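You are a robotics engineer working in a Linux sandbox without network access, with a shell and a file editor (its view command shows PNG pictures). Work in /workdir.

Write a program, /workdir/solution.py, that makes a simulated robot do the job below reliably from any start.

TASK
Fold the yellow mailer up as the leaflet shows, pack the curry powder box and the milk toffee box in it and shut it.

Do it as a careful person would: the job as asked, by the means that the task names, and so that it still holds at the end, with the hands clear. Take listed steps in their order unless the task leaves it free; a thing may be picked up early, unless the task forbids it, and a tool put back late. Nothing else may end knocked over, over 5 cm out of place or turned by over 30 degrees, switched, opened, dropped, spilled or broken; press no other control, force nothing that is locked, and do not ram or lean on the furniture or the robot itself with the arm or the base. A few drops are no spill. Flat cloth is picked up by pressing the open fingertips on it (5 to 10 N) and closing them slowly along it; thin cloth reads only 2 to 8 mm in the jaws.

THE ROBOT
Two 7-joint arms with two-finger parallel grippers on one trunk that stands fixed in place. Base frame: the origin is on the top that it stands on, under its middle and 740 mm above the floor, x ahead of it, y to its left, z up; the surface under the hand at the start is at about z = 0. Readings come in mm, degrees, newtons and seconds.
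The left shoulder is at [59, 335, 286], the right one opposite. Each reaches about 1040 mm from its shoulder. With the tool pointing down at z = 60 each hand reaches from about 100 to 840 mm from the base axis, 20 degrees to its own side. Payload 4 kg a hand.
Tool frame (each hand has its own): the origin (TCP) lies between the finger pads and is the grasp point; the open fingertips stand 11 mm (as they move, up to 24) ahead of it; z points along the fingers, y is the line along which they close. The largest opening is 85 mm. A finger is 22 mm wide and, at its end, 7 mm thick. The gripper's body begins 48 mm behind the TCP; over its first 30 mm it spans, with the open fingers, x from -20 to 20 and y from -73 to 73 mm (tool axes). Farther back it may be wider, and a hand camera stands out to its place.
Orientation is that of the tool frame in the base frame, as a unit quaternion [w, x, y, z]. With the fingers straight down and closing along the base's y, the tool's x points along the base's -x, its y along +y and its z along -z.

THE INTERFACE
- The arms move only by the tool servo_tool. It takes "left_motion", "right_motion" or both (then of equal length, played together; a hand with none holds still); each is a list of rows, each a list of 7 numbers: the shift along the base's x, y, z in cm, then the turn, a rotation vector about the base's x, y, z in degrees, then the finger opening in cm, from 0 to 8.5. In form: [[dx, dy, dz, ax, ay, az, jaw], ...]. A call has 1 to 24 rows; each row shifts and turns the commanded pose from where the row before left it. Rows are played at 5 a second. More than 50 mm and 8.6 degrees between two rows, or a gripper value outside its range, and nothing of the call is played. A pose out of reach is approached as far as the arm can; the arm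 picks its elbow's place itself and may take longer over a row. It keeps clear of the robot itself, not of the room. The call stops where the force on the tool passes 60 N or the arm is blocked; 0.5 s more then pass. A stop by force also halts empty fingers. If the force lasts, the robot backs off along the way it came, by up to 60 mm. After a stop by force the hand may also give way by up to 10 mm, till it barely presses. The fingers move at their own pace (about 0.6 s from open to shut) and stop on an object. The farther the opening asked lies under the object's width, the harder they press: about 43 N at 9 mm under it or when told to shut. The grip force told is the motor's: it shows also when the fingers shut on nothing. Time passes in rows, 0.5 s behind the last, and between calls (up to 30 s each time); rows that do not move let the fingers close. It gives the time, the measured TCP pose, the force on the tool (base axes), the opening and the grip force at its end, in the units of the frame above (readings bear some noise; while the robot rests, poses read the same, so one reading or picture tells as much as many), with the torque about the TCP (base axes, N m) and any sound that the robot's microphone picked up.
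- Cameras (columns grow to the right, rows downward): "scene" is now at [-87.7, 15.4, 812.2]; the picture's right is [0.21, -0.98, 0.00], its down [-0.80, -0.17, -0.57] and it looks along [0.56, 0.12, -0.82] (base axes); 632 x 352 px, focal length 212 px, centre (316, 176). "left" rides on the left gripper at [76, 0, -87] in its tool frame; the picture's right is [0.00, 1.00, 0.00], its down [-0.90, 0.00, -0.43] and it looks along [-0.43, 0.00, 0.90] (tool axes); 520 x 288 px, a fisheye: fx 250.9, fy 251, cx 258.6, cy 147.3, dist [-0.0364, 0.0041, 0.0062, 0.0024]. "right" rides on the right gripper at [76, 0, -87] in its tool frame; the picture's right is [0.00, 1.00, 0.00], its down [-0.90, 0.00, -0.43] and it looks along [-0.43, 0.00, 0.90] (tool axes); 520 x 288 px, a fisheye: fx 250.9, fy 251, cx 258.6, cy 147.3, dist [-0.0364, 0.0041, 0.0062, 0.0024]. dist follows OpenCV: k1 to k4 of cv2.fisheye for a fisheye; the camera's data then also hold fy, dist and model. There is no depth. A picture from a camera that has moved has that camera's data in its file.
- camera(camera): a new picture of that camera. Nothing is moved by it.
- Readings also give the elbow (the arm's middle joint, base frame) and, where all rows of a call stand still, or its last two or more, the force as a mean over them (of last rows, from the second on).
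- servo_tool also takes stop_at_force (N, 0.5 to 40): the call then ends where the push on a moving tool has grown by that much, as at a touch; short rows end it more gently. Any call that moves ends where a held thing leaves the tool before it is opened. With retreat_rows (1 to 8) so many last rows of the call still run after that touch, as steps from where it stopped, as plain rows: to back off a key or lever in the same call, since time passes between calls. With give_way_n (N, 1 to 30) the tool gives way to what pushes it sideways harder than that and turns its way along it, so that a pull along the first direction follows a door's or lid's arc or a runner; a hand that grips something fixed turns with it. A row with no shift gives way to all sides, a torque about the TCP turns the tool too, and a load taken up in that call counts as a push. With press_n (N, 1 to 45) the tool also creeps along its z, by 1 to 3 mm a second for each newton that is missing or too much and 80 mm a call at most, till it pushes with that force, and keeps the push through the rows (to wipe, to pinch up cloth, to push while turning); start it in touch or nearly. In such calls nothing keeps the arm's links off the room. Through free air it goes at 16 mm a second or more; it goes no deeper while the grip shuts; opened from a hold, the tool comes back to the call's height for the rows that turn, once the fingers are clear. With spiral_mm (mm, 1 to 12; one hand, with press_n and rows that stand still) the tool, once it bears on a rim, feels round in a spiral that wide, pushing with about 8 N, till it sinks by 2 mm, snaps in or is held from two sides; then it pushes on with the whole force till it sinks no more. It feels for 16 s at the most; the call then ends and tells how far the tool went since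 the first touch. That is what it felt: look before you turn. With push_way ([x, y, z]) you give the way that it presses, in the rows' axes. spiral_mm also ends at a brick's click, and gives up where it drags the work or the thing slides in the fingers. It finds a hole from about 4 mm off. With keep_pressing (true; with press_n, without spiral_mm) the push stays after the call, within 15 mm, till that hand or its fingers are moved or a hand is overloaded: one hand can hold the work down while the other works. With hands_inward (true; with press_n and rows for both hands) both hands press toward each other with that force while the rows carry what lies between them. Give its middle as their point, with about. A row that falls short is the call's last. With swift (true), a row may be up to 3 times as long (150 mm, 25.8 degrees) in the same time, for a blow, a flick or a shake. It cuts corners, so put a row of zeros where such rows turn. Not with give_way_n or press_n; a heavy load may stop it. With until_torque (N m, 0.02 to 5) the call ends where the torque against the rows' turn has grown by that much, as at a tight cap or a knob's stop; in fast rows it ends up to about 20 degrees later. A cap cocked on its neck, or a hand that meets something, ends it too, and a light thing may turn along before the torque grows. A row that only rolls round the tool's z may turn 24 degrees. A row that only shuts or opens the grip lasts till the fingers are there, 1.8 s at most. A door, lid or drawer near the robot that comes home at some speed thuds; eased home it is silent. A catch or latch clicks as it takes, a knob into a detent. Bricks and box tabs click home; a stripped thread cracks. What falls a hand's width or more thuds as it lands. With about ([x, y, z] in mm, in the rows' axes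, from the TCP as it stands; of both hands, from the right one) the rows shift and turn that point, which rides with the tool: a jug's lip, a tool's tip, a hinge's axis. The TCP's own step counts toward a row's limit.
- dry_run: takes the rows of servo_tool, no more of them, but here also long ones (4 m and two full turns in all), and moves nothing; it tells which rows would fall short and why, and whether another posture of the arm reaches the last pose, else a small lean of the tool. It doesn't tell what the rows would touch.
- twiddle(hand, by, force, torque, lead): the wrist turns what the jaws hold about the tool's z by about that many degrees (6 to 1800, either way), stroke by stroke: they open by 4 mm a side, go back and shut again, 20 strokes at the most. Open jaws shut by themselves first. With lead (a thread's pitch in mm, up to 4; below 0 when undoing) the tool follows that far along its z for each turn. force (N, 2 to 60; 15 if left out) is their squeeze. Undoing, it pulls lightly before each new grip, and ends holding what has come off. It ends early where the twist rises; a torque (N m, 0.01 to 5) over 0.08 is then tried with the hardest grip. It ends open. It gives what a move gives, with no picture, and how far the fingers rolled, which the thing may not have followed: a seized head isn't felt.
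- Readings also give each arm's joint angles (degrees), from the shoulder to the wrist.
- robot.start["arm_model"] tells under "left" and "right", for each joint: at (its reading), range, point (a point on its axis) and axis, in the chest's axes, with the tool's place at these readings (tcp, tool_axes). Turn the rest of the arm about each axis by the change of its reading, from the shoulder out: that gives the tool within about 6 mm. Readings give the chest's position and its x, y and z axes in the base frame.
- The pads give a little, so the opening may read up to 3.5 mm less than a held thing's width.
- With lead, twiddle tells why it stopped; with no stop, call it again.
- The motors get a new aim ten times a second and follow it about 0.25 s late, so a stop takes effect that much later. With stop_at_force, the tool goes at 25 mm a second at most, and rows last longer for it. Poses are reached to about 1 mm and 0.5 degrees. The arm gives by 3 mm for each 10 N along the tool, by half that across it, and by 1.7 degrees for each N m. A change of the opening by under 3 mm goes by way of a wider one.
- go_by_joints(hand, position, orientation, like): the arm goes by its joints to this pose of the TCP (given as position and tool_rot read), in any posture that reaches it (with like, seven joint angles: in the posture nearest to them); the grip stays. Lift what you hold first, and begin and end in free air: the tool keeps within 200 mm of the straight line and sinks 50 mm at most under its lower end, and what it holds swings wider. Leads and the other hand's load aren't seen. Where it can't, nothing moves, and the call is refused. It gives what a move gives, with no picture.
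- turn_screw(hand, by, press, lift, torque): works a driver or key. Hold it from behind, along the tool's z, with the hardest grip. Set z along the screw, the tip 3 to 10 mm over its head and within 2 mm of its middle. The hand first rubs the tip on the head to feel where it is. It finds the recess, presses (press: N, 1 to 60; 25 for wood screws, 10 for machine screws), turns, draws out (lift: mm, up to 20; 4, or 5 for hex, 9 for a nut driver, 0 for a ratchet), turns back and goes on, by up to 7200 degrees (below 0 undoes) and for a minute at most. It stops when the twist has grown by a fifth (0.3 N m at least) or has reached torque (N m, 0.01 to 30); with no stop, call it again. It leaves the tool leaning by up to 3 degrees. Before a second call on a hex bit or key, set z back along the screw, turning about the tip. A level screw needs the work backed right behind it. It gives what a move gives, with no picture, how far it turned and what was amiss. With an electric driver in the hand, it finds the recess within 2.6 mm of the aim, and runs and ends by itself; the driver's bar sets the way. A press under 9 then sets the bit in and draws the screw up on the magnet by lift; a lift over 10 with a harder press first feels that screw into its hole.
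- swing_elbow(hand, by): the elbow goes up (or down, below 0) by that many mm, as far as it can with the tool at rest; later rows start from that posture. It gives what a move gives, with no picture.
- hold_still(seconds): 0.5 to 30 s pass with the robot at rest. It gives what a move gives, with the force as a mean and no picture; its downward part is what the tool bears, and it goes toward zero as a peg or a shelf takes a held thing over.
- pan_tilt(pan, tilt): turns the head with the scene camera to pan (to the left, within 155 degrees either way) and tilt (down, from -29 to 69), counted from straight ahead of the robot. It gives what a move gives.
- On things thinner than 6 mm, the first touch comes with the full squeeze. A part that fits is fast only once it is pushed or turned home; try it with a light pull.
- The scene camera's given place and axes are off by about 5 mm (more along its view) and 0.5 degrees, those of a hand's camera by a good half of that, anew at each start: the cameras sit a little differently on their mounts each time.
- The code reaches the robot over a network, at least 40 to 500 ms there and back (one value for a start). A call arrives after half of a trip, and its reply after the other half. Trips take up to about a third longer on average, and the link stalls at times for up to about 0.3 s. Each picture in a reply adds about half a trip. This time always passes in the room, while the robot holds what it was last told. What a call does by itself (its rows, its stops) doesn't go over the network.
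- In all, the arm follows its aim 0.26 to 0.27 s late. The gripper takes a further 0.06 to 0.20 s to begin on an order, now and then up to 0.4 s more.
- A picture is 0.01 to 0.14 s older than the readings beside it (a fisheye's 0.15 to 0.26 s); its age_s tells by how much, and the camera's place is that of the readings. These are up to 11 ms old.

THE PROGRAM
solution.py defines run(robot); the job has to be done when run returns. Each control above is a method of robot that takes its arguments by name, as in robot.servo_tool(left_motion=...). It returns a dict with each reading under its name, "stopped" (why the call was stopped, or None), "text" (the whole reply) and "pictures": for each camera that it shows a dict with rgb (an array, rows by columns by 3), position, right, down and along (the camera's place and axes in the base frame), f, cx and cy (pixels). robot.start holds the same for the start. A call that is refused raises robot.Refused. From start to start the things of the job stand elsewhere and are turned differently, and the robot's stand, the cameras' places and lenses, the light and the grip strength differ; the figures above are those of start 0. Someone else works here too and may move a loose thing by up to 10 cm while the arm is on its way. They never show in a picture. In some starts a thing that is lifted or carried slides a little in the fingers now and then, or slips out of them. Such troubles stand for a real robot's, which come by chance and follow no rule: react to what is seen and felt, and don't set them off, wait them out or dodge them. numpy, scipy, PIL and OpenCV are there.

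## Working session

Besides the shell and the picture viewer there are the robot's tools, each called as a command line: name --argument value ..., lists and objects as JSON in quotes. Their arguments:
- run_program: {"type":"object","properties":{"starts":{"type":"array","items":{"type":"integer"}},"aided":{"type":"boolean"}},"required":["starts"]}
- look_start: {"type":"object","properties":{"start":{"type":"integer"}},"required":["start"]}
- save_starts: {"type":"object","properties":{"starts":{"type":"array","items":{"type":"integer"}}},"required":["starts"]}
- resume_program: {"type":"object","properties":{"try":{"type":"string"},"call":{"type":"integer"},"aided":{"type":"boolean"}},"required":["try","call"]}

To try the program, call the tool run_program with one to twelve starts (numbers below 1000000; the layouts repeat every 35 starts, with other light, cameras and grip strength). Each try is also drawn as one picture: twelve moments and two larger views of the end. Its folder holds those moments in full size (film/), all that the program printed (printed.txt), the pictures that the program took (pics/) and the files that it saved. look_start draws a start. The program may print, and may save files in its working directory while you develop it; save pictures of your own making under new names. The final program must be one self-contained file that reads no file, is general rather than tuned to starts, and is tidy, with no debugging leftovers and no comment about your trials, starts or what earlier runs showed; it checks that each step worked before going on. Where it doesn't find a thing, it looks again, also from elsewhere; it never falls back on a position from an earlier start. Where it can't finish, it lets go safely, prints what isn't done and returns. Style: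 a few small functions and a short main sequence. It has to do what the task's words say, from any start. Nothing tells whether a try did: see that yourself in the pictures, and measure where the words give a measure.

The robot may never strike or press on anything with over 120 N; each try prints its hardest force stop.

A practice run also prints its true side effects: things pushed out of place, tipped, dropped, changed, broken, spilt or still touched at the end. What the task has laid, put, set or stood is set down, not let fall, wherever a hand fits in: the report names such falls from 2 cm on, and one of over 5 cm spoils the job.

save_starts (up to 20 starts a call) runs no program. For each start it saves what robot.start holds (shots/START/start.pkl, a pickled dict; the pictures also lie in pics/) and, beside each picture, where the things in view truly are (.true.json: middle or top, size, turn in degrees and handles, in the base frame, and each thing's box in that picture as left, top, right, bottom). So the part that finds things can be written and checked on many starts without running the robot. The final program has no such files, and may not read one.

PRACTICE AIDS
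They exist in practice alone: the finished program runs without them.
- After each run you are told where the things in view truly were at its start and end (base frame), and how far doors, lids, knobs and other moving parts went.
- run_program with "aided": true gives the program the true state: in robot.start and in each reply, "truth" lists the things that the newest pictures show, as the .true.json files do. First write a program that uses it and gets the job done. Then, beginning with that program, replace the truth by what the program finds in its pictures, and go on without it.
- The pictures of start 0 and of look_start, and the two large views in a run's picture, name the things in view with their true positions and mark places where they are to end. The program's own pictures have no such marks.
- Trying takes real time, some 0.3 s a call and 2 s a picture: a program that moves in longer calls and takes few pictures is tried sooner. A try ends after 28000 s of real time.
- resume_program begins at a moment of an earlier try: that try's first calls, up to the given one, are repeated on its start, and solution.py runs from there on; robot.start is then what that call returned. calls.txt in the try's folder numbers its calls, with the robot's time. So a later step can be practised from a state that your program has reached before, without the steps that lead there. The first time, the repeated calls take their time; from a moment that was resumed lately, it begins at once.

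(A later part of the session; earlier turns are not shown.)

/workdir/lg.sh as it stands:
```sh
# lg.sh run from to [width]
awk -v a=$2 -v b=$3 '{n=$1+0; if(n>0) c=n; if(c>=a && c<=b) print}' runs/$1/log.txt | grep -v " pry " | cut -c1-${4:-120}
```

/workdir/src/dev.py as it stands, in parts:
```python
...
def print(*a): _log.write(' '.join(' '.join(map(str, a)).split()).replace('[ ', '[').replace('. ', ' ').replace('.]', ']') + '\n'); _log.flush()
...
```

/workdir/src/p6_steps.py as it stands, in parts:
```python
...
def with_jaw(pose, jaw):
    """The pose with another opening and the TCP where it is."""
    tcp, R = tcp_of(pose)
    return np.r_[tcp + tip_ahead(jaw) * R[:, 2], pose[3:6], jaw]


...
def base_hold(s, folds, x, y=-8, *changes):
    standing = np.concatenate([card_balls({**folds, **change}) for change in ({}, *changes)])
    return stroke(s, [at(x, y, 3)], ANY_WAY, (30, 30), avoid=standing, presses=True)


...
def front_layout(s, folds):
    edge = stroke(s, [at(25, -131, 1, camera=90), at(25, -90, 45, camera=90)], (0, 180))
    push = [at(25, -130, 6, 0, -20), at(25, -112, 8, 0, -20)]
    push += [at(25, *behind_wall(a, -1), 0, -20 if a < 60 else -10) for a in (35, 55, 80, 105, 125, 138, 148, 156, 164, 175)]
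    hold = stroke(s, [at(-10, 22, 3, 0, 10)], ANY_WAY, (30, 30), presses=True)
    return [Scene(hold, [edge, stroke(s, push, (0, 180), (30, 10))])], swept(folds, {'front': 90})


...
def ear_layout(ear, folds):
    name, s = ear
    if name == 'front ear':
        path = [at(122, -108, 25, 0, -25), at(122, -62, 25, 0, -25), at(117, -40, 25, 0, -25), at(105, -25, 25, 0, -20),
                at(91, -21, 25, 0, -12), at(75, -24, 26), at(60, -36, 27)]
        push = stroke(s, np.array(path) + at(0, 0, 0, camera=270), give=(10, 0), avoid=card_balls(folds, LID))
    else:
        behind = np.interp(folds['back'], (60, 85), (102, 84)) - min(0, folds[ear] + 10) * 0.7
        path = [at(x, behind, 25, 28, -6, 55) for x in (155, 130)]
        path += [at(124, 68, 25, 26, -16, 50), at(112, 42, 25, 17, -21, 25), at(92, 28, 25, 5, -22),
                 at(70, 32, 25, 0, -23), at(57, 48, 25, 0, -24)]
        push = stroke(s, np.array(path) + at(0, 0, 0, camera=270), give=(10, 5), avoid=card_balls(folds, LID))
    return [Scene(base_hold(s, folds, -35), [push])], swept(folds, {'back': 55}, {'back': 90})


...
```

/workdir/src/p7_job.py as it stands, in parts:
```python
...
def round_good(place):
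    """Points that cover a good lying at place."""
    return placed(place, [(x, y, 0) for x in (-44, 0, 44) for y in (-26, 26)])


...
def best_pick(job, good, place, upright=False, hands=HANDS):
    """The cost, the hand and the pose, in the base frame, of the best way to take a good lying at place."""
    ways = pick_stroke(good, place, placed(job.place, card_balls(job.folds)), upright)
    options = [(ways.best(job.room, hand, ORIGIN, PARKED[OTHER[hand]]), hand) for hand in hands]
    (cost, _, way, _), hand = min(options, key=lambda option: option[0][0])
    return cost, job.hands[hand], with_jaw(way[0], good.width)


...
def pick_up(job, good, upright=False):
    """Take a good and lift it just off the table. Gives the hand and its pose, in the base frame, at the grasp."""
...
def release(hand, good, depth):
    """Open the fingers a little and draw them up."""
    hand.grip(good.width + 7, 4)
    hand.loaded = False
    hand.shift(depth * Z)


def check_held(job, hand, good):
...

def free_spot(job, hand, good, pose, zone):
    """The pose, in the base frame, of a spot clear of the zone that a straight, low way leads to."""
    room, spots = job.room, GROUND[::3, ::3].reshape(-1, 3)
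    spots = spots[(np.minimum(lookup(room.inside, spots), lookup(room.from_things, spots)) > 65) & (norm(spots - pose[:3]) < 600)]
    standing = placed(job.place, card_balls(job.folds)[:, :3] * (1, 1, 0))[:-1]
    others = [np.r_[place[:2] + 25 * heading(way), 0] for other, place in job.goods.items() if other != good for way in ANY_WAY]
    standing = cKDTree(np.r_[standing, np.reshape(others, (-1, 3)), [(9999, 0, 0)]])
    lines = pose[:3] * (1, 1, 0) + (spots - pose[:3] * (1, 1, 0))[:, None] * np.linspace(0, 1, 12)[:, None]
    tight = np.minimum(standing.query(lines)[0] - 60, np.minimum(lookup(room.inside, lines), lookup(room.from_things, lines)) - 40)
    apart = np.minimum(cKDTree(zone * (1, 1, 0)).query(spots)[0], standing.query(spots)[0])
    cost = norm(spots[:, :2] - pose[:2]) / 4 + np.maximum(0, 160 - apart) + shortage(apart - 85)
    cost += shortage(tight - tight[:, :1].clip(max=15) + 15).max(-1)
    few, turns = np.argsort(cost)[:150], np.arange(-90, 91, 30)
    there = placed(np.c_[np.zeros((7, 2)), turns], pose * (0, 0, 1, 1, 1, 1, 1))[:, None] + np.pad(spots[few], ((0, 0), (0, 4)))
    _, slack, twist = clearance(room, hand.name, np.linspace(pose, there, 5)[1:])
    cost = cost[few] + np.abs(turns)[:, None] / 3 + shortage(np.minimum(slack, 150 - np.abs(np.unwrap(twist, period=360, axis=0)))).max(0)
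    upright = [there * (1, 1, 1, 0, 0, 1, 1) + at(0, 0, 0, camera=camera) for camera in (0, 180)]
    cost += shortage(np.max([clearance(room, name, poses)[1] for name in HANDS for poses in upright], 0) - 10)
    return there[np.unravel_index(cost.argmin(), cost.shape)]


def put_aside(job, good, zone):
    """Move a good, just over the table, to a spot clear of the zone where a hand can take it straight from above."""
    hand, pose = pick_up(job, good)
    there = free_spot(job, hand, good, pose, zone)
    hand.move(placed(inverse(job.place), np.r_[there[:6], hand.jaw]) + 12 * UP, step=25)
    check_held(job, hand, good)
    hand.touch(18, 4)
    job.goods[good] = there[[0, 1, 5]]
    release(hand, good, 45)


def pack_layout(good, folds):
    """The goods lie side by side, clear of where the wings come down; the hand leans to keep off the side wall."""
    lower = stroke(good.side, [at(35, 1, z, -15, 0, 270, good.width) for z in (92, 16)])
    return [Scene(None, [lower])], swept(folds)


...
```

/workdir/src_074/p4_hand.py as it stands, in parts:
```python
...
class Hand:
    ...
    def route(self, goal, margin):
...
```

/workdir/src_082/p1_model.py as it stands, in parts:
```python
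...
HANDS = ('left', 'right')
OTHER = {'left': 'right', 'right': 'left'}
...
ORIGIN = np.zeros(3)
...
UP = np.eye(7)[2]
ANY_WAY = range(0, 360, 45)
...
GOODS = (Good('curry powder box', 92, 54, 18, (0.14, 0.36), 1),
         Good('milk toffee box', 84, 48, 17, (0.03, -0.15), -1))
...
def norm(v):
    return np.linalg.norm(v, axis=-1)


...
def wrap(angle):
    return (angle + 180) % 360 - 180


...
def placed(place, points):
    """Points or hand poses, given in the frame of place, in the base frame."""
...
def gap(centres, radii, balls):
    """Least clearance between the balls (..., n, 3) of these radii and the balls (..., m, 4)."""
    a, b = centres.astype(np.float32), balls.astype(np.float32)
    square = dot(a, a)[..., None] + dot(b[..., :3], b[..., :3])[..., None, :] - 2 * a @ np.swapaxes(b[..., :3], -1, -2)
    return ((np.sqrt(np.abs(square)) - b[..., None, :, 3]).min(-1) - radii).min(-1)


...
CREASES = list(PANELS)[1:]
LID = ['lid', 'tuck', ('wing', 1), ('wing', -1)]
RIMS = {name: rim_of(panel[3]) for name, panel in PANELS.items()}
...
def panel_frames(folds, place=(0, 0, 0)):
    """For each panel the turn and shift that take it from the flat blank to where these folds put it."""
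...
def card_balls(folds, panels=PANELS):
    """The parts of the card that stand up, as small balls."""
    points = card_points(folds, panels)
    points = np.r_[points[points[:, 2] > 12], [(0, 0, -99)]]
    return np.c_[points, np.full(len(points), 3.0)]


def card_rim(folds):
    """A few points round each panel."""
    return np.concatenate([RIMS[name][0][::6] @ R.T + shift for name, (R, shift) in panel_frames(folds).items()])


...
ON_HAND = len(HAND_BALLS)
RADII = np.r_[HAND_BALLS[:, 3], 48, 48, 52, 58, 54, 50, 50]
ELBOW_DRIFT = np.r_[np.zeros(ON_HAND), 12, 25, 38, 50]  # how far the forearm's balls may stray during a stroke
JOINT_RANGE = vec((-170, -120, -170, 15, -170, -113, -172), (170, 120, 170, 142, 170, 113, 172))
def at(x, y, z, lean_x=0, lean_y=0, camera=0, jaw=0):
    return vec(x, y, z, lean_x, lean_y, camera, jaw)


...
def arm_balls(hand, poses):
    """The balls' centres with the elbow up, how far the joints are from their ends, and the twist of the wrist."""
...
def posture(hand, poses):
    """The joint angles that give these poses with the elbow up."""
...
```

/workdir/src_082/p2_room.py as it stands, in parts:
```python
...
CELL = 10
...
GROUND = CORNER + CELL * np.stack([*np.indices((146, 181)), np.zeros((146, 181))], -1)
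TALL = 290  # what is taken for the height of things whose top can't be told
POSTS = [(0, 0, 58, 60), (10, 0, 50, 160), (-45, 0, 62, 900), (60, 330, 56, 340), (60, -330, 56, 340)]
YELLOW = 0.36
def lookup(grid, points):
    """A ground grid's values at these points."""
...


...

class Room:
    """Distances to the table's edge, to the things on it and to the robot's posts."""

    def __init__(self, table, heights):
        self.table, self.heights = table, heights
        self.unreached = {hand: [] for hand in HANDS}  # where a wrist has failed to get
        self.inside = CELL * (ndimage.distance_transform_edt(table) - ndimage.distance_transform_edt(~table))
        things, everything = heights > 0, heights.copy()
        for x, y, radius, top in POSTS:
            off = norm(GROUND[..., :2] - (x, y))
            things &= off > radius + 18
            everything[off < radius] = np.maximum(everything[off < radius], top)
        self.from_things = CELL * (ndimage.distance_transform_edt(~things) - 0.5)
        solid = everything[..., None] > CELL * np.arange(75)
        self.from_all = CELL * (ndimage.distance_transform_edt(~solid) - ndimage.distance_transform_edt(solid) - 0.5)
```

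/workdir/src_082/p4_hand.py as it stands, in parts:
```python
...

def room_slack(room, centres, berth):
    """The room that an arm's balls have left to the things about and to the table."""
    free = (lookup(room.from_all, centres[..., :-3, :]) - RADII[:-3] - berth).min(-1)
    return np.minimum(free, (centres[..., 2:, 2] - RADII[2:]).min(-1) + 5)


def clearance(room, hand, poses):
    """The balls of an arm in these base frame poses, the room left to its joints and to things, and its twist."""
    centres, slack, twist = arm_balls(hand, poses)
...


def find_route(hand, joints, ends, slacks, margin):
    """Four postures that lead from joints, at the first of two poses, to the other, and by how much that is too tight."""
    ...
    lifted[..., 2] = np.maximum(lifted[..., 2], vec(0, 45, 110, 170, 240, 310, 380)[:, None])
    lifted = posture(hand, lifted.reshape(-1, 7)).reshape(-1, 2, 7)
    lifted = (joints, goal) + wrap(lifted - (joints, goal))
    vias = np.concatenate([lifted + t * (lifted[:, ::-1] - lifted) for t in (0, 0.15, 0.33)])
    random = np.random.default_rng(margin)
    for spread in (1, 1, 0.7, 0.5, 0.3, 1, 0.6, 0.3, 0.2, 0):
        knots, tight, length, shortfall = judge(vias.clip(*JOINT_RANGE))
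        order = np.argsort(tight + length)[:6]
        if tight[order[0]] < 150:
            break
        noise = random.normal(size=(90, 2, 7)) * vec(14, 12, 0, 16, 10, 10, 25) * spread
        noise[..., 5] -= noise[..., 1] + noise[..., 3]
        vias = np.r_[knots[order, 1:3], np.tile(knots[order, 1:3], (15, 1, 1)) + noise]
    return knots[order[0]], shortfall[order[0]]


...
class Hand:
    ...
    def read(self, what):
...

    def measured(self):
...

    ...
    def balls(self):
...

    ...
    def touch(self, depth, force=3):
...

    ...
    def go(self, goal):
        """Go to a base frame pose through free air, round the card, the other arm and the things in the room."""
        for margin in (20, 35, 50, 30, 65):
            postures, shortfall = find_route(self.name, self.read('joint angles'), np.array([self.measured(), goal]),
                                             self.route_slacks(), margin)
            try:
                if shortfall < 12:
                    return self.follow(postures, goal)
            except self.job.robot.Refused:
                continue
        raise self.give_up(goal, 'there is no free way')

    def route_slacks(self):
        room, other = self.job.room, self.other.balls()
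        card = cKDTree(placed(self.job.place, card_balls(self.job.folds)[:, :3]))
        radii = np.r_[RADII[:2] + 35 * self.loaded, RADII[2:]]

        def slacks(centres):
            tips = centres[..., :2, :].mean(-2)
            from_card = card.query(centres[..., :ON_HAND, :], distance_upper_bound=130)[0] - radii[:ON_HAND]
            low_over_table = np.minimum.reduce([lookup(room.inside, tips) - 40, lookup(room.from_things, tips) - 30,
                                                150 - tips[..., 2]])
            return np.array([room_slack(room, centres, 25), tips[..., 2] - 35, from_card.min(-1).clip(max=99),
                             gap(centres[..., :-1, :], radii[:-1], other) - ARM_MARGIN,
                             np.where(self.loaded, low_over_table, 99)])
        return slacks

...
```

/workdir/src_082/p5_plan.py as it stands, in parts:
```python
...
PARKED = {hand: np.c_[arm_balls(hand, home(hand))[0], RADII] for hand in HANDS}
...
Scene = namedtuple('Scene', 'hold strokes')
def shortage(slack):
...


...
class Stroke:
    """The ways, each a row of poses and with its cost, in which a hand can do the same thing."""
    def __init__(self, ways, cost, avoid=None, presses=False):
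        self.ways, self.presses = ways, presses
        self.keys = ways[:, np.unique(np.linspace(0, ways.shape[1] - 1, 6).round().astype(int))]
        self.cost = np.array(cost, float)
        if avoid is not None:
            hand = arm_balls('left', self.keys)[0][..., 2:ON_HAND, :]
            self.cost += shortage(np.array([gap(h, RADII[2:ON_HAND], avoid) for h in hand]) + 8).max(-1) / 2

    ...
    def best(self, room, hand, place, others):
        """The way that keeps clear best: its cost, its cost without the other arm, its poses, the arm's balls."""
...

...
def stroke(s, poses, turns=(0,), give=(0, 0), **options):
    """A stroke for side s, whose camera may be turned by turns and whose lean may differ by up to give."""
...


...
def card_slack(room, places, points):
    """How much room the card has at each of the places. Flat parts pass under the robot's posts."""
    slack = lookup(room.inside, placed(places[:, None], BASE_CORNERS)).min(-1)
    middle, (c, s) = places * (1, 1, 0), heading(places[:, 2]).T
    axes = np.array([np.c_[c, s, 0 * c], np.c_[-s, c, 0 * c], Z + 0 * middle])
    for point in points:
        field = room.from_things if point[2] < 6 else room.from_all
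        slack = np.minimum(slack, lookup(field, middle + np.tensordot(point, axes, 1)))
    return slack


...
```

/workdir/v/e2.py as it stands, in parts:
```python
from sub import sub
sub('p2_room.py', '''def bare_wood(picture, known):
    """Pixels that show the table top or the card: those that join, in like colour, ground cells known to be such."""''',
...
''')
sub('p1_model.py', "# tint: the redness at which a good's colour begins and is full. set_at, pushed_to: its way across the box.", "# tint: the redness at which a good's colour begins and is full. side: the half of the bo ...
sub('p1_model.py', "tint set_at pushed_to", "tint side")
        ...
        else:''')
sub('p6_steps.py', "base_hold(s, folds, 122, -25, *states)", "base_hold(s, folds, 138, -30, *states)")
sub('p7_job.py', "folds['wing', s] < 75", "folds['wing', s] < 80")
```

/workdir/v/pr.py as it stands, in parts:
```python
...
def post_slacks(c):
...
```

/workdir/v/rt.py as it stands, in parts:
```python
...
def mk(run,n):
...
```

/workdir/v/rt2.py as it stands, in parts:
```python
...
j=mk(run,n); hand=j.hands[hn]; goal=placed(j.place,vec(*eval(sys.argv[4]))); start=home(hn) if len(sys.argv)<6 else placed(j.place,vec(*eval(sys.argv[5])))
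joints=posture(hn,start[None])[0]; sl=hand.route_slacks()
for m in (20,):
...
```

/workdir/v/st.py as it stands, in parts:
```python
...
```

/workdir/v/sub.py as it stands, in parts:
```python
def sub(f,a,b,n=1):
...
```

```bash
cd /workdir; ./lg.sh 082_start18 795 840 130 | grep -v refused; grep -E "^(79[5-9]|80[0-9]|81[0-2]) " runs/082_start18/calls.txt | cut -c1-100 | tr '\n' ';';  grep -E "^(6[6-9]|7[0-9]) " runs/082_start15/calls.txt | cut -c1-100 | tr '\n' ';'; cd v; cat > rt3.py <<'E'
from rt import *
from pr import post_slacks
j=mk('082_start18',795); good=GOODS[0]
for hn in HANDS:
  for up in (True,False):
    cost,hand,pose=best_pick(j,good,j.goods[good],up,[hn]); b.print(hn,up,round(cost),pose)
    p=with_jaw(pose,85)+70*UP; c,sl,tw=arm_balls(hn,p); s=post_slacks(c)[:,:-1]; b.print(sl,tw,s.min(1),s.argmin(1),posture(hn,p[None]), gap(c,RADII,PARKED[OTHER[hn]]))
E
python rt3.py | tail -8
```

```text
795 LOOK [212 32 50] F=89 B=87 fe+=90 be+=90 o+=90 t+=82 i+=97 fe-=90 be-=90 o-=89 t-=82 i-=97 | v2 s0.74 4s e(1.3,-0.3,-0.3)
packing: the left hand fell short: there is no free way
804 LOOK [212 32 50] F=90 B=87 fe+=90 be+=90 o+=90 t+=82 i+=97 fe-=90 be-=90 o-=89 t-=82 i-=97 | v2 s0.76 5s e(1.4,-0.2,-0.3)
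packing: the left hand fell short: there is no free way
813 LOOK [212 32 50] F=90 B=87 fe+=90 be+=90 o+=90 t+=82 i+=97 fe-=90 be-=90 o-=89 t-=82 i-=97 | v2 s0.77 1s e(1.5,-0.5,-0.3)
packing: the left hand fell short: there is no free way
823 LOOK [212 32 50] F=89 B=87 fe+=90 be+=90 o+=90 t+=82 i+=97 fe-=90 be-=90 o-=89 t-=82 i-=97 | v2 s0.77 1s e(1.4,-0.4,-0.3)
END cpu 235
795 1801.6 s camera;796 1811.3 s go_by_joints;797 1814.8 s go_by_joints;798 1818.2 s go_by_joints;799 1818.5 s camera;800 1818.9 s camera;801 1822.6 s go_by_joints;802 1826.1 s go_by_joints;803 1829.6 s go_by_joints;804 1829.8 s camera;805 1839.8 s go_by_joints;806 1843.4 s go_by_joints;807 1846.8 s go_by_joints;808 1847.1 s camera;809 1847.5 s camera;810 1851.2 s go_by_joints;811 1854.7 s go_by_joints;812 1858.1 s go_by_joints;66 179.0 s servo_tool;67 181.6 s go_by_joints;68 182.7 s servo_tool;69 184.9 s go_by_joints;70 186.8 s go_by_joints;71 188.4 s go_by_joints;72 190.3 s servo_tool;73 191.4 s servo_tool;74 194.7 s go_by_joints;75 195.8 s servo_tool;76 199.1 s go_by_joints;77 202.8 s go_by_joints;78 204.8 s go_by_joints;79 208.1 s go_by_joints;left True 29768 [  -4. -220.    7.   -0.    0.  146.   54.]
52.5858986788088 -117.4141013211912 [117. 108. -45. 104.  27.] [ 0  4 19 22 15] [[ 97.  45.   0.  80.  -0.  55. 117.]] 39.90180969238281
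left False 1805 [  -3. -220.   10.   30.   -4.  342.   54.]
92.41730085883628 45.34117354987404 [111. 110.  44. 104. -10.] [ 1  6 20 22  4] [[ 80.  51.   0.  76. -32.  67. -45.]] 50.383148193359375
right True 33854 [  -4. -220.    7.   -0.    0.  326.   54.]
-76.52634942976641 -153.99666776968846 [117. 108. 110. 433. -19.] [1 8 8 8 5] [[ 120.    1.    0.  157.   -0.   22. -154.]] 466.857666015625
right False 2474 [  -4. -220.    8.  -19.    9.  318.   54.]
-2.255292112652455 172.25529211265246 [119.  99.  68. 422.   8.] [ 6  8 16 16 12] [[137.  19.   0. 143.  10.  39. 172.]] 441.64434814453125
```

```bash
cd /workdir; ./lg.sh 082_start25 1079 1185 150 | grep -v let_go; echo; n=$(grep -n "stopped in row" runs/082_start0/log.txt | cut -d: -f1); sed -n "$((n-6)),$((n+9))p" runs/082_start0/log.txt | cut -c1-150
```

```text
1079 LOOK [410 309 360] F=97 B=89 L=6 fe+=90 be+=90 o+=89 t+=82 i+=97 fe-=90 be-=90 w-=91 o-=89 t-=82 i-=97 | v2 s0.76 4s e(1.2,0.1,0.2) !F=90
1079 AT bend wing [410 309 360] 1 left [-5 0 180] [-2 19 0] t=2408 cpu=12
1088 pinch_front R[-45 -51 40] f[1 0 0] j2.8 | i+=92
1093 LOOK [409 310 360] F=89 B=89 L=6 fe+=90 be+=90 o+=89 t+=82 i+=97 fe-=90 be-=90 w-=92 o-=89 t-=82 i-=97 | v1 s0.74 0s e(1.6,-0.5,0.4)
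1098 bend_wing L[56 23 88] f[2 -2 1] | w+=149
1099 bend_wing L[49 31 88] f[4 -1 -0] | w+=160 m[-0 1 1 0]
1101 bend_wing L[104 27 88] f[0 1 -1] | w+=93 m[2 -1 0 0]
1102 bend_wing L[119 28 168] f[0 -1 -1] |
1120 LOOK [410 309 360] F=97 B=86 L=7 fe+=90 be+=90 w+=93 o+=89 t+=82 i+=97 fe-=90 be-=90 w-=91 o-=89 t-=82 i-=97 | v2 s0.80 3s e(1.3,-0.2,0.3) !F=90
1125 pinch_front L[-1 -52 29] f[0 -0 -0] j2.8 |
1126 slide L[27 -26 30] f[1 -0 0] j2.8 | m[3 20 30 0]
1128 slide L[-0 -53 84] f[-0 -1 -0] j50.0 | m[3 -2 0 0]
1138 LOOK [411 330 390] F=89 B=89 L=5 fe+=90 be+=90 w+=93 o+=89 t+=82 i+=97 fe-=90 be-=90 w-=91 o-=89 t-=82 i-=97 | v2 s0.82 3s e(1.3,-1.9,0.2)
1138 AT bend flap [411 330 390] 1 left [-35 0 180] [-0 -4 0] t=2550 cpu=14
1147 travel R[-47 -52 89][-35 -0 -180] j50.5 | w-=87 L=22 B=87 m[-3 9 -6 0]
1148 pinch_front R[-45 -52 39] f[0 1 -0] | F=82 t-=86 i-=94 w-=91 B=83 L=16 t+=85 m[6 18 -14 0]
bending the tuck flap: the fingers missed the front wall
1165 LOOK [406 349 377] F=82 B=83 L=17 fe+=90 be+=90 w+=94 o+=89 t+=82 i+=97 fe-=90 be-=90 w-=91 o-=89 t-=82 i-=97 | v2 s0.75 3s e(1.2,-0.6,-0.6)
1170 pinch_front L[0 -52 30] f[-0 1 -0] j2.9 | F=89
1171 slide L[62 -23 30] f[-1 -1 0] j2.9 | m[50 27 15 0]
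1173 slide L[-2 -51 84] f[0 -1 -0] j49.9 | m[-1 0 0 0]
1183 LOOK [444 389 392] F=97 B=82 L=18 fe+=90 be+=90 w+=93 o+=89 t+=82 i+=97 fe-=90 be-=90 w-=91 o-=89 t-=82 i-=97 | v2 s0.77 5s e(1.0,-0.9,0.4) !F=90
1183 AT bend flap [444 389 392] 1 left [-35 0 180] [-0 -9 0] t=2662 cpu=14
bash: 153
154: arithmetic syntax error in expression (error token is "154")
```

```bash
cd /workdir; n=$(grep -n "^>> stopped in row" runs/082_start0/log.txt | cut -d: -f1); sed -n "$((n-5)),$((n+7))p" runs/082_start0/log.txt | cut -c1-170; grep -h -E "fold_ear.*m\[" runs/082_start*/log.txt | cut -c1-100; grep -h " LOOK" runs/082_start*/log.txt | grep "!" | sed 's/.*| //' | tr '\n' ';' | cut -c1-2500
```

```text
424 travel L[146 260 309][4 -3 -22] | m[4 -0 0 0]
428 LOOK [466 398 -296] F=89 B=84 L=14 fe+=-40 be+=86 fe-=-32 be-=-12 w-=-7 | v1 s0.87 0s e(-1.1,-0.0,0.3)
433 fold_ear L[82 -39 33] f[30 -6 -0] | fe+=97 F=93 o-=4 m[-14 1 -1 2]
434 fold_ear L[78 -18 29] f[26 -7 -3] | m[-24 12 5 1]
435 fold_ear L[73 -12 58] f[-0 9 28] | fe+=73 o-=0 m[-23 9 4 0]
>> stopped in row 2 (right hand): the force on the tool passed its limit at 60 N (the readings are from after the stop); the commanded pose is now the me
folding an ear: the left arm was stopped in row 2 (right hand): the force on the tool passed its limit at 60 N (the readings are from after the stop); the commanded pose 
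436 let_go L[73 -12 58] f[3 5 16] |
437 let_go L[67 -14 76] f[-0 -0 0] | fe+=60
438 let_go R[-37 -2 12] f[-0 0 0] |
439 let_go R[-37 -4 85] f[1 0 -1] |
454 LOOK [447 383 -293] F=90 B=83 L=14 fe+=63 be+=86 fe-=-32 be-=-13 w-=-8 | v2 s0.89 5s e(-1.7,-1.3,-0.4)
459 pinch_front L[-1 -50 30] f[0 0 -1] j2.3 | F=90 B=82 m[-2 2 -0 0]
375 fold_ear L[71 47 35] f[27 1 13] | be+=156 F=84 w+=7 B=89 o-=5 fe-=-37 L=22 m[-5 5 4 4]
377 fold_ear L[68 32 78] f[6 1 -2] | w+=1 be+=109 L=13 fe-=-32 m[-1 -2 3 5]
433 fold_ear L[82 -39 33] f[30 -6 -0] | fe+=97 F=93 o-=4 m[-14 1 -1 2]
434 fold_ear L[78 -18 29] f[26 -7 -3] | m[-24 12 5 1]
435 fold_ear L[73 -12 58] f[-0 9 28] | fe+=73 o-=0 m[-23 9 4 0]
493 fold_ear L[59 -35 27] f[-0 1 1] | fe+=166 F=78 m[-2 2 0 0]
497 fold_ear L[-57 34 24] f[-0 -1 -0] | be-=152 m[-1 -1 0 0]
458 fold_ear L[60 -35 27] f[1 1 0] | fe+=159 F=78 m[-6 0 0 0]
535 fold_ear R[-57 48 23] f[-0 -1 1] | be-=150 B=67 m[5 5 -5 0]
387 fold_ear R[-61 -34 27] f[-1 2 0] | fe-=162 F=81 m[8 2 -0 0]
422 fold_ear L[59 -37 26] f[0 1 1] | fe+=172 F=74 m[1 4 1 0]
285 fold_ear L[69 49 38] f[26 1 16] | be+=158 F=84 w+=9 B=89 o-=6 fe-=-38 L=22 m[-5 6 4 4]
286 fold_ear L[71 40 35] f[25 10 12] | be+=144 B=93 fe-=-41 L=17 m[-6 4 3 3]
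287 fold_ear L[69 34 83] f[7 1 -0] | w+=1 be+=98 L=12 fe-=-33 m[-2 0 4 4]
325 fold_ear L[78 -37 32] f[26 -8 -3] | fe+=104 m[-22 9 -2 0]
326 fold_ear L[62 -14 29] f[2 -1 1] | fe+=123 F=88 m[-24 11 -1 0]
461 fold_ear R[-62 -35 29] f[-1 1 -0] | fe-=151 F=75 m[14 3 0 0]
336 fold_ear R[-60 -38 26] f[-1 -1 1] | fe-=123 F=81 m[22 -2 4 0]
410 fold_ear R[-58 -35 27] f[-1 0 -1] | fe-=129 F=82 m[22 -1 4 0]
471 fold_ear L[61 -36 26] f[2 1 0] | fe+=159 F=78 t-=0 m[-7 0 -0 0]
v2 s0.67 12s e(0.1,1.0,-0.0) !F=90;v2 s0.70 5s e(-0.4,0.7,0.2) !F=90;v1 s0.68 0s e(0.6,-0.7,0.1) !fe+=73;v1 s0.77 0s e(0.7,-0.1,-0.6) !L=-6;v1 s0.79 0s e(-0.9,0.6,0.5) !L=-3;v1 s0.63 2s e(-0.4,-0.5,0.1) !L=-6;v1 s0.79 0s e(0.6,1.7,0.2) !fe-=64;v2 s0.82 6s e(-0.4,0.7,0.0) !fe-=89;v1 s0.66 2s e(0.4,1.5,0.4) !fe-=89;v1 s0.84 0s e(-0.3,-1.3,0.1) !be-=90;v2 s0.76 4s e(1.2,0.1,0.2) !F=90;v2 s0.80 3s e(1.3,-0.2,0.3) !F=90;v2 s0.77 5s e(1.0,-0.9,0.4) !F=90;v1 s0.76 0s e(-0.2,-1.2,0.0) !B=74 !w+=1;v2 s0.57 5s e(-0.0,1.2,-0.4) !B=90 !L=-6;
```

```bash
cd /workdir; for f in runs/08[12]_start*/log.txt; do awk -v f=$f '/ LOOK /{l=$0} /AT fold ear.*back ear/{a=$0; p=1; next} p&&/fold_ear/{split(l,x,"|"); match(x[1],/B=[0-9]+( L=[0-9-]+)?/); n=split(a,y,"] \\["); print substr(f,6,11), substr(x[1],RSTART,RLENGTH), substr(y[n],1,11), substr($0,index($0,"[")); p=0}' $f; done | cut -c1-130 | sort -t= -k2 -n -r | head -24
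```

```text
082_start5/ B=86 L=11 28 -6 325]  [69 49 38] f[26 1 16] | be+=158 F=84 w+=9 B=89 o-=6 fe-=-38 L=22 m[-5 6 4 4]
082_start25 B=86 L=11 33 -6 325]  [57 48 26] f[-0 -1 0] | be+=171 B=64
082_start12 B=86 L=9 33 -6 325]  [57 48 26] f[0 -1 0] | be+=172 B=64
082_start0/ B=86 L=13 28 -6 325]  [71 47 35] f[27 1 13] | be+=156 F=84 w+=7 B=89 o-=5 fe-=-37 L=22 m[-5 5 4 4]
081_start12 B=86 L=10 33 -6 325]  [62 38 35] f[5 -13 17] j5.0 | be+=119 B=92 be-=-10 L=2 m[3 18 12 0]
082_start4/ B=85 L=12 33 -6 325]  [57 48 25] f[-0 -1 0] | be+=168 B=66 L=15
082_start10 B=85 L=12 33 -6 325]  [56 49 25] f[-1 -1 0] | be+=170 B=64
081_start25 B=85 L=11 33 -6 325]  [58 49 25] f[-0 -1 -1] | be+=172 B=62
081_start12 B=85 28 -6 325]  [58 48 25] f[1 -1 1] | be+=172 B=64 be-=75
082_start24 B=84 -28 -6 -145 [-56 49 26] f[-1 -1 0] | be-=172 B=64
081_start4/ B=84 L=11 -28 -6 -145 [-58 47 23] f[-0 -2 0] | be-=172 B=59
081_start24 B=84 L=10 33 -6 325]  [57 48 25] f[-1 -1 1] | be+=171 B=64
082_start7/ B=83 33 -6 325]  [57 49 27] f[0 -1 0] | be+=168 B=63
081_start1/ B=83 28 -6 325]  [56 48 25] f[-0 1 1] | be+=-21
082_start1/ B=81 28 -6 325]  [56 48 25] f[0 -0 1] | be+=171 B=64
082_start18 B=79 L=13 28 -6 325]  [57 47 25] f[1 -3 0] | be+=172 B=68
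082_start13 B=78 -28 -6 -145 [-58 48 26] f[-1 -1 1] | be-=170 B=64
082_start0/ B=77 L=13 -28 -6 -145 [-57 49 27] f[1 -1 0] | be-=168 B=63
081_start3/ B=75 L=17 28 -6 325]  [58 48 25] f[0 -2 -1] | be+=171 B=64
082_start7/ B=73 -28 -6 -145 [-57 48 24] f[-0 -1 1] | be-=172 B=61
082_start5/ B=73 L=11 -28 -6 -145 [-59 50 24] f[-1 -0 0] | be-=172 B=62 L=10
081_start1/ B=73 33 -6 325]  [57 48 24] f[1 -0 1] | be+=-9 B=57 be-=-9
082_start4/ B=72 L=13 -28 -6 -145 [-56 47 25] f[0 -0 1] | be-=172 B=61 L=10
082_start18 B=72 L=9 -38 -6 -145 [-57 48 25] f[0 0 0] | be-=172 B=64
```

```bash
cd /workdir/v; cat > g1.py <<'E'
from rt import *
for B,L in ((86,13),(86,8),(75,15)):
    folds=dict.fromkeys(CREASES,0.0)|{'front':86,'back':B,'lid':L,('back ear',1):-10}
    st=ear_layout(('back ear',1),folds)[0][0].strokes[0]; card=card_balls(folds,LID)
    fine=np.concatenate([np.c_[p,np.full(len(p),1.5)] for n,(R,s) in panel_frames(folds).items() if n in LID for p in [RIMS[n][0]@R.T+s]])
    for w,c in zip(st.ways,st.cost):
        if w[0,4]!=-6 or w[0,3]<28: continue
        P=np.concatenate([np.linspace(a,c2,4)[:-1] for a,c2 in zip(w[1:],w[2:])]); ce=arm_balls('left',P)[0][:,2:ON_HAND]
        d=norm(ce[:,:,None]-fine[:,:3]).min(-1)-RADII[2:ON_HAND]; b.print(B,L,w[0,3:5],round(c),d.min(1),d.argmin(1)+2)
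E
python g1.py
```

```text
86 13 [28. -6.] 34 [ 4.  5.  7. 10.  4.  4.  9. 12. 16. 21. 21. 20. 20. 16. 12.] [ 4  3  3 11 11 11 11 11 11 11 11 11 11 11 11]
86 13 [33. -6.] 47 [11. 11. 11. 15. 13. 11. 14. 13. 17. 21. 21. 20. 19. 15. 10.] [ 4  3  3  3 11 11 11 11 11 11 11 11 11 11 11]
86 13 [38. -6.] 142 [18. 17. 17. 19. 19. 19. 19. 16. 17. 22. 21. 20. 19. 15. 10.] [ 4  3  3  3  3 11 11 11 11 11 11 11 11 11 11]
86 8 [28. -6.] 13 [ 6.  6.  9. 11.  8.  9. 15. 18. 23. 29. 28. 27. 26. 21. 17.] [ 4  3  3 11 11 11 11 11 11 11 11 11  6  6  6]
86 8 [33. -6.] 31 [13. 12. 13. 17. 16. 15. 19. 19. 23. 28. 28. 27. 26. 21. 16.] [ 4  3  3  3 11 11 11 11 11 11 11  2  6  6  6]
86 8 [38. -6.] 124 [19. 17. 18. 21. 20. 20. 23. 22. 24. 28. 28. 27. 27. 21. 16.] [ 3  3  3  3  2  2  2 11 11 11 11  6  6  6  6]
75 15 [28. -6.] 0 [ 7. 10. 15. 18. 19. 24. 30. 32. 36. 42. 41. 40. 39. 34. 29.] [ 3  3 11 11 11 11  6  6  6  6  6  2  6  6  6]
75 15 [33. -6.] 31 [13. 15. 20. 23. 23. 27. 32. 34. 37. 42. 40. 40. 39. 33. 29.] [3 3 3 2 2 2 6 6 6 6 6 6 6 6 6]
75 15 [38. -6.] 124 [19. 20. 24. 26. 26. 29. 34. 35. 38. 42. 40. 39. 39. 33. 28.] [3 3 3 2 2 2 2 6 6 6 6 6 6 6 6]
```

```bash
cd /workdir/v; python - <<'E'
from sub import sub
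# model
sub('p1_model.py','''    """The parts of the card that stand up, as small balls."""''','''    """The parts of the card that stand up, as small balls; high ones are larger, being less sure."""''')
sub('p1_model.py',"return np.c_[points, np.full(len(points), 3.0)]","return np.c_[points, 3 + 0.06 * np.maximum(0, points[:, 2] - 62)]")
sub('p1_model.py',"ELBOW_DRIFT = np.r_[np.zeros(ON_HAND), 12, 25, 38, 50]  # how far the forearm's balls may stray during a stroke",
"SNUG_RADII = np.where(RADII < 20, RADII - 8, RADII)[2:ON_HAND]  # of the hand behind its fingertips, with nothing to spare\nELBOW_DRIFT = np.r_[np.zeros(ON_HAND), 12, 25, 38, 50, 38, 25, 0]  # how far the arm's balls may stray during a stroke")
# room
sub('p2_room.py',"POSTS = [(0, 0, 58, 60), (10, 0, 50, 160), (-45, 0, 62, 900), (60, 330, 56, 340), (60, -330, 56, 340)]",
"# The robot's own posts: x, y, radius and height.\nPOSTS = [(0, 0, 58, 60), (-45, 0, 62, 60), (10, 0, 50, 160), (-45, 0, 36, 900), (60, 330, 62, 340), (60, -330, 62, 340)]")
sub('p2_room.py','''        things, everything = heights > 0, heights.copy()
        for x, y, radius, top in POSTS:
            off = norm(GROUND[..., :2] - (x, y))
            things &= off > radius + 18
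            everything[off < radius] = np.maximum(everything[off < radius], top)
        self.from_things = CELL * (ndimage.distance_transform_edt(~things) - 0.5)
        solid = everything[..., None] > CELL * np.arange(75)
        self.from_all = CELL * (ndimage.distance_transform_edt(~solid) - ndimage.distance_transform_edt(solid) - 0.5)
''','''        things, posts = heights.copy(), 0 * heights
        for x, y, radius, top in POSTS:
            off = norm(GROUND[..., :2] - (x, y))
            things[off < radius + 18] = 0
            posts[off < radius] = np.maximum(posts[off < radius], top)
        self.from_footprints = -distances(things == 0)
        self.from_things, self.from_posts = (-distances(tops[..., None] <= CELL * np.arange(75)) for tops in (things, posts))
'''.replace('-distances','distances'))
sub('p2_room.py',"self.inside = CELL * (ndimage.distance_transform_edt(table) - ndimage.distance_transform_edt(~table))","self.inside = distances(table)")
sub('p2_room.py','''class Room:''','''def distances(free):
    """For each cell how far it is from the cells that aren't free; negative within those."""
    return CELL * (ndimage.distance_transform_edt(free) - ndimage.distance_transform_edt(~free) - 0.5)


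class Room:''')
# hand
sub('p4_hand.py','''    free = (lookup(room.from_all, centres[..., :-3, :]) - RADII[:-3] - berth).min(-1)
    return np.minimum(free, (centres[..., 2:, 2] - RADII[2:]).min(-1) + 5)''','''    free = np.minimum(lookup(room.from_things, centres) - berth, lookup(room.from_posts, centres) - from_posts) - RADII
    return np.minimum(free[..., :-1].min(-1), (centres[..., 2:, 2] - RADII[2:]).min(-1) + 5)''')
sub('p4_hand.py',"def room_slack(room, centres, berth):","def room_slack(room, centres, berth, from_posts=4):")
sub('p4_hand.py',"if tight[order[0]] < 150:","if tight[order[0]] < 60:")
sub('p4_hand.py','''        for margin in (20, 35, 50, 30, 65):
            postures, shortfall = find_route(self.name, self.read('joint angles'), np.array([self.measured(), goal]),
                                             self.route_slacks(), margin)
            try:
                if shortfall < 12:''','''        for margin, ceiling in ((20, 150), (25, 330), (35, 330), (50, 400), (30, 400), (65, 400)):
            postures, shortfall = find_route(self.name, self.read('joint angles'), np.array([self.measured(), goal]),
                                             self.route_slacks(ceiling), margin)
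            try:
                if shortfall < 8:''')
sub('p4_hand.py','''    def route_slacks(self):
        room, other = self.job.room, self.other.balls()
        card = cKDTree(placed(self.job.place, card_balls(self.job.folds)[:, :3]))
''','''    def route_slacks(self, ceiling):
        """What tells the room left on a route. A good is carried over the table and under the ceiling."""
        room, folds, other = self.job.room, self.job.folds, self.other.balls()
        swayed = [card_balls({**folds, 'back': folds['back'] + sway}, LID) for sway in (-7, 7) if folds['back'] > 20]
        card = cKDTree(placed(self.job.place, np.concatenate([card_balls(folds), *swayed])[:, :3]))
''')
sub('p4_hand.py','''            low_over_table = np.minimum.reduce([lookup(room.inside, tips) - 40, lookup(room.from_things, tips) - 30,
                                                150 - tips[..., 2]])
            return np.array([room_slack(room, centres, 25), tips''','''            low_over_table = np.minimum.reduce([lookup(room.inside, tips) - 40, lookup(room.from_things, tips) - 55,
                                                ceiling - tips[..., 2]])
            return np.array([room_slack(room, centres, 25, 10), tips''')
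# plan
sub('p5_plan.py',"""            self.cost += shortage(np.array([gap(h, RADII[2:ON_HAND], avoid) for h in hand]) + 8).max(-1) / 2""",
"""            slack = np.array([gap(balls, SNUG_RADII, avoid) for balls in hand]).min(-1)
            self.cost += shortage(slack) / 2 + 20 * np.maximum(0, 5 - slack) ** 2""")
sub('p5_plan.py','''        field = room.from_things if point[2] < 6 else room.from_all
        slack = np.minimum(slack, lookup(field, middle + np.tensordot(point, axes, 1)))''','''        for field in (room.from_things, room.from_posts) if point[2] > 6 else (room.from_footprints,):
            slack = np.minimum(slack, lookup(field, middle + np.tensordot(point, axes, 1)))''')
# steps
sub('p6_steps.py',"hold = stroke(s, [at(-10, 22, 3, 0, 10)], ANY_WAY, (30, 30), presses=True)","wall = np.concatenate([card_balls({**folds, 'front': angle}, ['front']) for angle in (110, 130, 150)])\n    hold = stroke(s, [at(-10, 22, 3, 0, 10)], ANY_WAY, (30, 30), avoid=wall, presses=True)")
sub('p6_steps.py',"""        path = [at(122, -108, 25, 0, -25), at(122, -62, 25, 0, -25), at(117, -40, 25, 0, -25), at(105, -25, 25, 0, -20),
                at(91, -21, 25, 0, -12), at(75, -24, 26), at(60, -36, 27)]""","""        path = [at(122, -108, 22, 0, -25), at(122, -62, 20, 0, -25), at(117, -41, 18, 0, -25), at(105, -26, 20, 0, -20),
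                at(91, -23, 28, 0, -12), at(75, -27, 36), at(60, -37, 36)]""")
sub('p6_steps.py',"at(x, behind, 25, 28, -6, 55) for x in (155, 130)]","at(x, behind, 25, 31, -6, 55) for x in (155, 130)]")
sub('p6_steps.py',"at(124, 68, 25, 26, -16, 50), at(112, 42, 25, 17, -21, 25)","at(124, 68, 25, 30, -16, 50), at(112, 42, 25, 20, -21, 25)")
sub('p6_steps.py',"give=(10, 5), avoid=card_balls(folds, LID))\n    return [Scene(base_hold(s, folds, -35), [push])]","give=(10, 5), avoid=card_balls(folds, LID) + (0, 0, 0, 3))\n    return [Scene(base_hold(s, folds, -35), [push])]")
E
python - <<'E'
s=open('/workdir/src/p7_job.py').read(); a=s.index('def free_spot'); b=s.index('def pack_layout')
new='''def free_spot(job, hand, good, pose, zone):
    """The pose, in the base frame, in which the hand sets a good down clear of the zone, the card and other goods."""
    room, spots = job.room, GROUND[::3, ::3].reshape(-1, 3)
    spots = spots[np.minimum(lookup(room.inside, spots), lookup(room.from_footprints, spots)) > 65]
    others = [round_good(place) for other, place in job.goods.items() if other != good]
    taken = np.concatenate([zone, placed(job.place, card_rim(job.folds)), *others])
    apart = cKDTree(taken[:, :2]).query(spots[:, :2])[0]
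    turned = placed(np.arange(-180, 180, 30)[:, None] * Z, with_jaw(pose, 85) * (0, 0, 1, 1, 1, 1, 1))
    there = turned[:, None] + np.pad(spots, ((0, 0), (0, 4)))
    upright = [there * (1, 1, 1, 0, 0, 1, 1) + at(0, 0, 0, camera=camera) for camera in (0, 180)]
    cost = norm(spots[:, :2] - pose[:2]) / 4 + np.maximum(0, 170 - apart) + shortage(apart - 85)
    cost = cost + np.abs(wrap(turned[:, 5:6] - pose[5])) / 6 + shortage(clearance(room, hand.name, there)[1] - 15)
    cost += shortage(np.max([clearance(room, name, poses)[1] for name in HANDS for poses in upright], 0) - 15)
    few = np.argsort(cost.ravel())[:200]
    ways = Stroke(there.reshape(-1, 1, 7)[few] + [70 * UP, 0 * UP], cost.ravel()[few], placed(job.place, card_balls(job.folds)))
    return with_jaw(ways.best(room, hand.name, ORIGIN, PARKED[hand.other.name])[2][1], good.width)


def put_aside(job, good, zone):
    """Move a good to a spot clear of the zone, where a hand can take it straight from above."""
    hand, pose = pick_up(job, good)
    there = free_spot(job, hand, good, pose, zone)
    hand.go(np.r_[there[:6], hand.jaw] + 25 * UP)
    check_held(job, hand, good)
    hand.touch(31, 4)
    job.goods[good] = there[[0, 1, 5]]
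    release(hand, good, 45)


'''
open('/workdir/src/p7_job.py','w').write(s[:a]+new+s[b:])
E
cd ..; grep -n "from_things\|from_all" src/p*.py | cut -c1-150; ./b.sh False; cd v; sed -i 's/route_slacks()/route_slacks(330)/' rt.py rt2.py; (timeout 500 python st.py 082_start25 > o1.txt 2>&1 &) ; timeout 500 python st.py 082_start1 > o2.txt 2>&1; sleep 25; cat o1.txt o2.txt
```

```text
src/p2_room.py:107:        self.from_things, self.from_posts = (distances(tops[..., None] <= CELL * np.arange(75)) for tops in (things, posts))
src/p4_hand.py:7:    free = np.minimum(lookup(room.from_things, centres) - berth, lookup(room.from_posts, centres) - from_posts) - RADII
src/p4_hand.py:191:            low_over_table = np.minimum.reduce([lookup(room.inside, tips) - 40, lookup(room.from_things, tips) - 55,
src/p5_plan.py:95:        for field in (room.from_things, room.from_posts) if point[2] > 6 else (room.from_footprints,):
28 folding the front wall [535. 473. 155.] -> [475. 453. 155.] 414 own 270 -1 left 18s
141 lifting the lid [497. 461. 155.] -> [437. 401.  50.] 246 own 31 -1 left 5s
235 folding the back wall [440. 404.  50.] -> [440. 404.  50.] 143 own 143 -1 left 1s
278 folding an ear [455. 399.  44.] -> [455. 399.  74.] 332 own 188 ('front ear', 1) left 14s
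319 folding an ear [455. 402.  44.] -> [435. 402.  59.] 228 own 94 ('front ear', 1) left 9s
377 folding an ear [434. 405.  59.] -> [354. 365.  59.] 232 own 78 ('back ear', -1) right 6s
478 folding an ear [334. 386.  74.] -> [334. 366.  59.] 211 own 77 ('back ear', -1) right 5s
553 raising a side [289. 311.  69.] -> [289. 311.  69.] 38 own 38 1 left 0s
611 locking a side [289. 314.  69.] -> [289. 374.  99.] 185 own 0 1 left 3s
679 raising a side [273. 381. 105.] -> [413. 301. 210.] 369 own 142 -1 left 6s
761 locking a side [348. 297. 209.] -> [348. 297. 209.] 192 own 192 -1 left 3s
813 packing [350. 298. 209.] -> [350. 298. 209.] 0 own 0  left 0s
844 packing [352. 295. 209.] -> [352. 295. 209.] 0 own 0  right 0s
941 bending a wing [454. 249. 165.] -> [374. 289. 225.] 234 own 55 -1 left 6s
1061 bending a wing [390. 350. 285.] -> [410. 290.  -0.] 479 own 291 1 left 11s
1120 bending the tuck flap [410. 309. 360.] -> [410. 329. 390.] 358 own 212 1 left 14s
1226 shutting the lid [435. 385. 392.] -> [535. 365. 422.] 265 own 95 1 left 10s
30 folding the front wall [209.  39.  96.] -> [209.  39.  96.] 296 own 296 1 right 35s
88 lifting the lid [208.  39.  97.] -> [208.  39. 202.] 235 own 31 1 right 4s
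199 folding the back wall [206.  42. 201.] -> [206. 102. 261.] 261 own 87 1 right 9s
257 folding an ear [189.  67. 240.] -> [229.  87. 180.] 310 own 136 ('back ear', -1) left 15s
337 folding an ear [230. 147.  60.] -> [230. 147.  60.] 78 own 78 ('front ear', 1) left 0s
379 folding an ear [230. 147.  60.] -> [230. 147.  60.] 162 own 162 ('front ear', -1) right 0s
414 folding an ear [229. 147.  60.] -> [229.  87. 165.] 297 own 77 ('back ear', -1) left 5s
486 raising a side [270. 188.  90.] -> [270. 188.  90.] 112 own 112 -1 right 0s
549 locking a side [271. 188.  90.] -> [251.  48. 105.] 182 own 4 -1 right 2s
615 raising a side [248.  43. 104.] -> [248.   3.  74.] 269 own 121 1 left 5s
698 locking a side [250.   5.  73.] -> [250.   5.  73.] 272 own 272 1 left 5s
749 packing [251.   7.  75.] -> [251.   7.  75.] 0 own 0  left 0s
800 packing [248.   7.  74.] -> [248.   7.  74.] 0 own 0  left 0s
828 bending a wing [245.   8.  75.] -> [225. -32.  -0.] 230 own 41 1 right 7s
888 bending a wing [226. -12.  -0.] -> [206. -72. 210.] 394 own 147 -1 left 10s
951 bending the tuck flap [ 228.   29. -121.] -> [ 228.   29. -181.] 227 own 55 -1 left 8s
974 bending a wing [ 208.  -31. -210.] -> [ 248. -151. -270.] 344 own 151 1 left 9s
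1073 shutting the lid [ 227.    8. -346.] -> [187.  48. -31.] 311 own 147 1 left 11s
```

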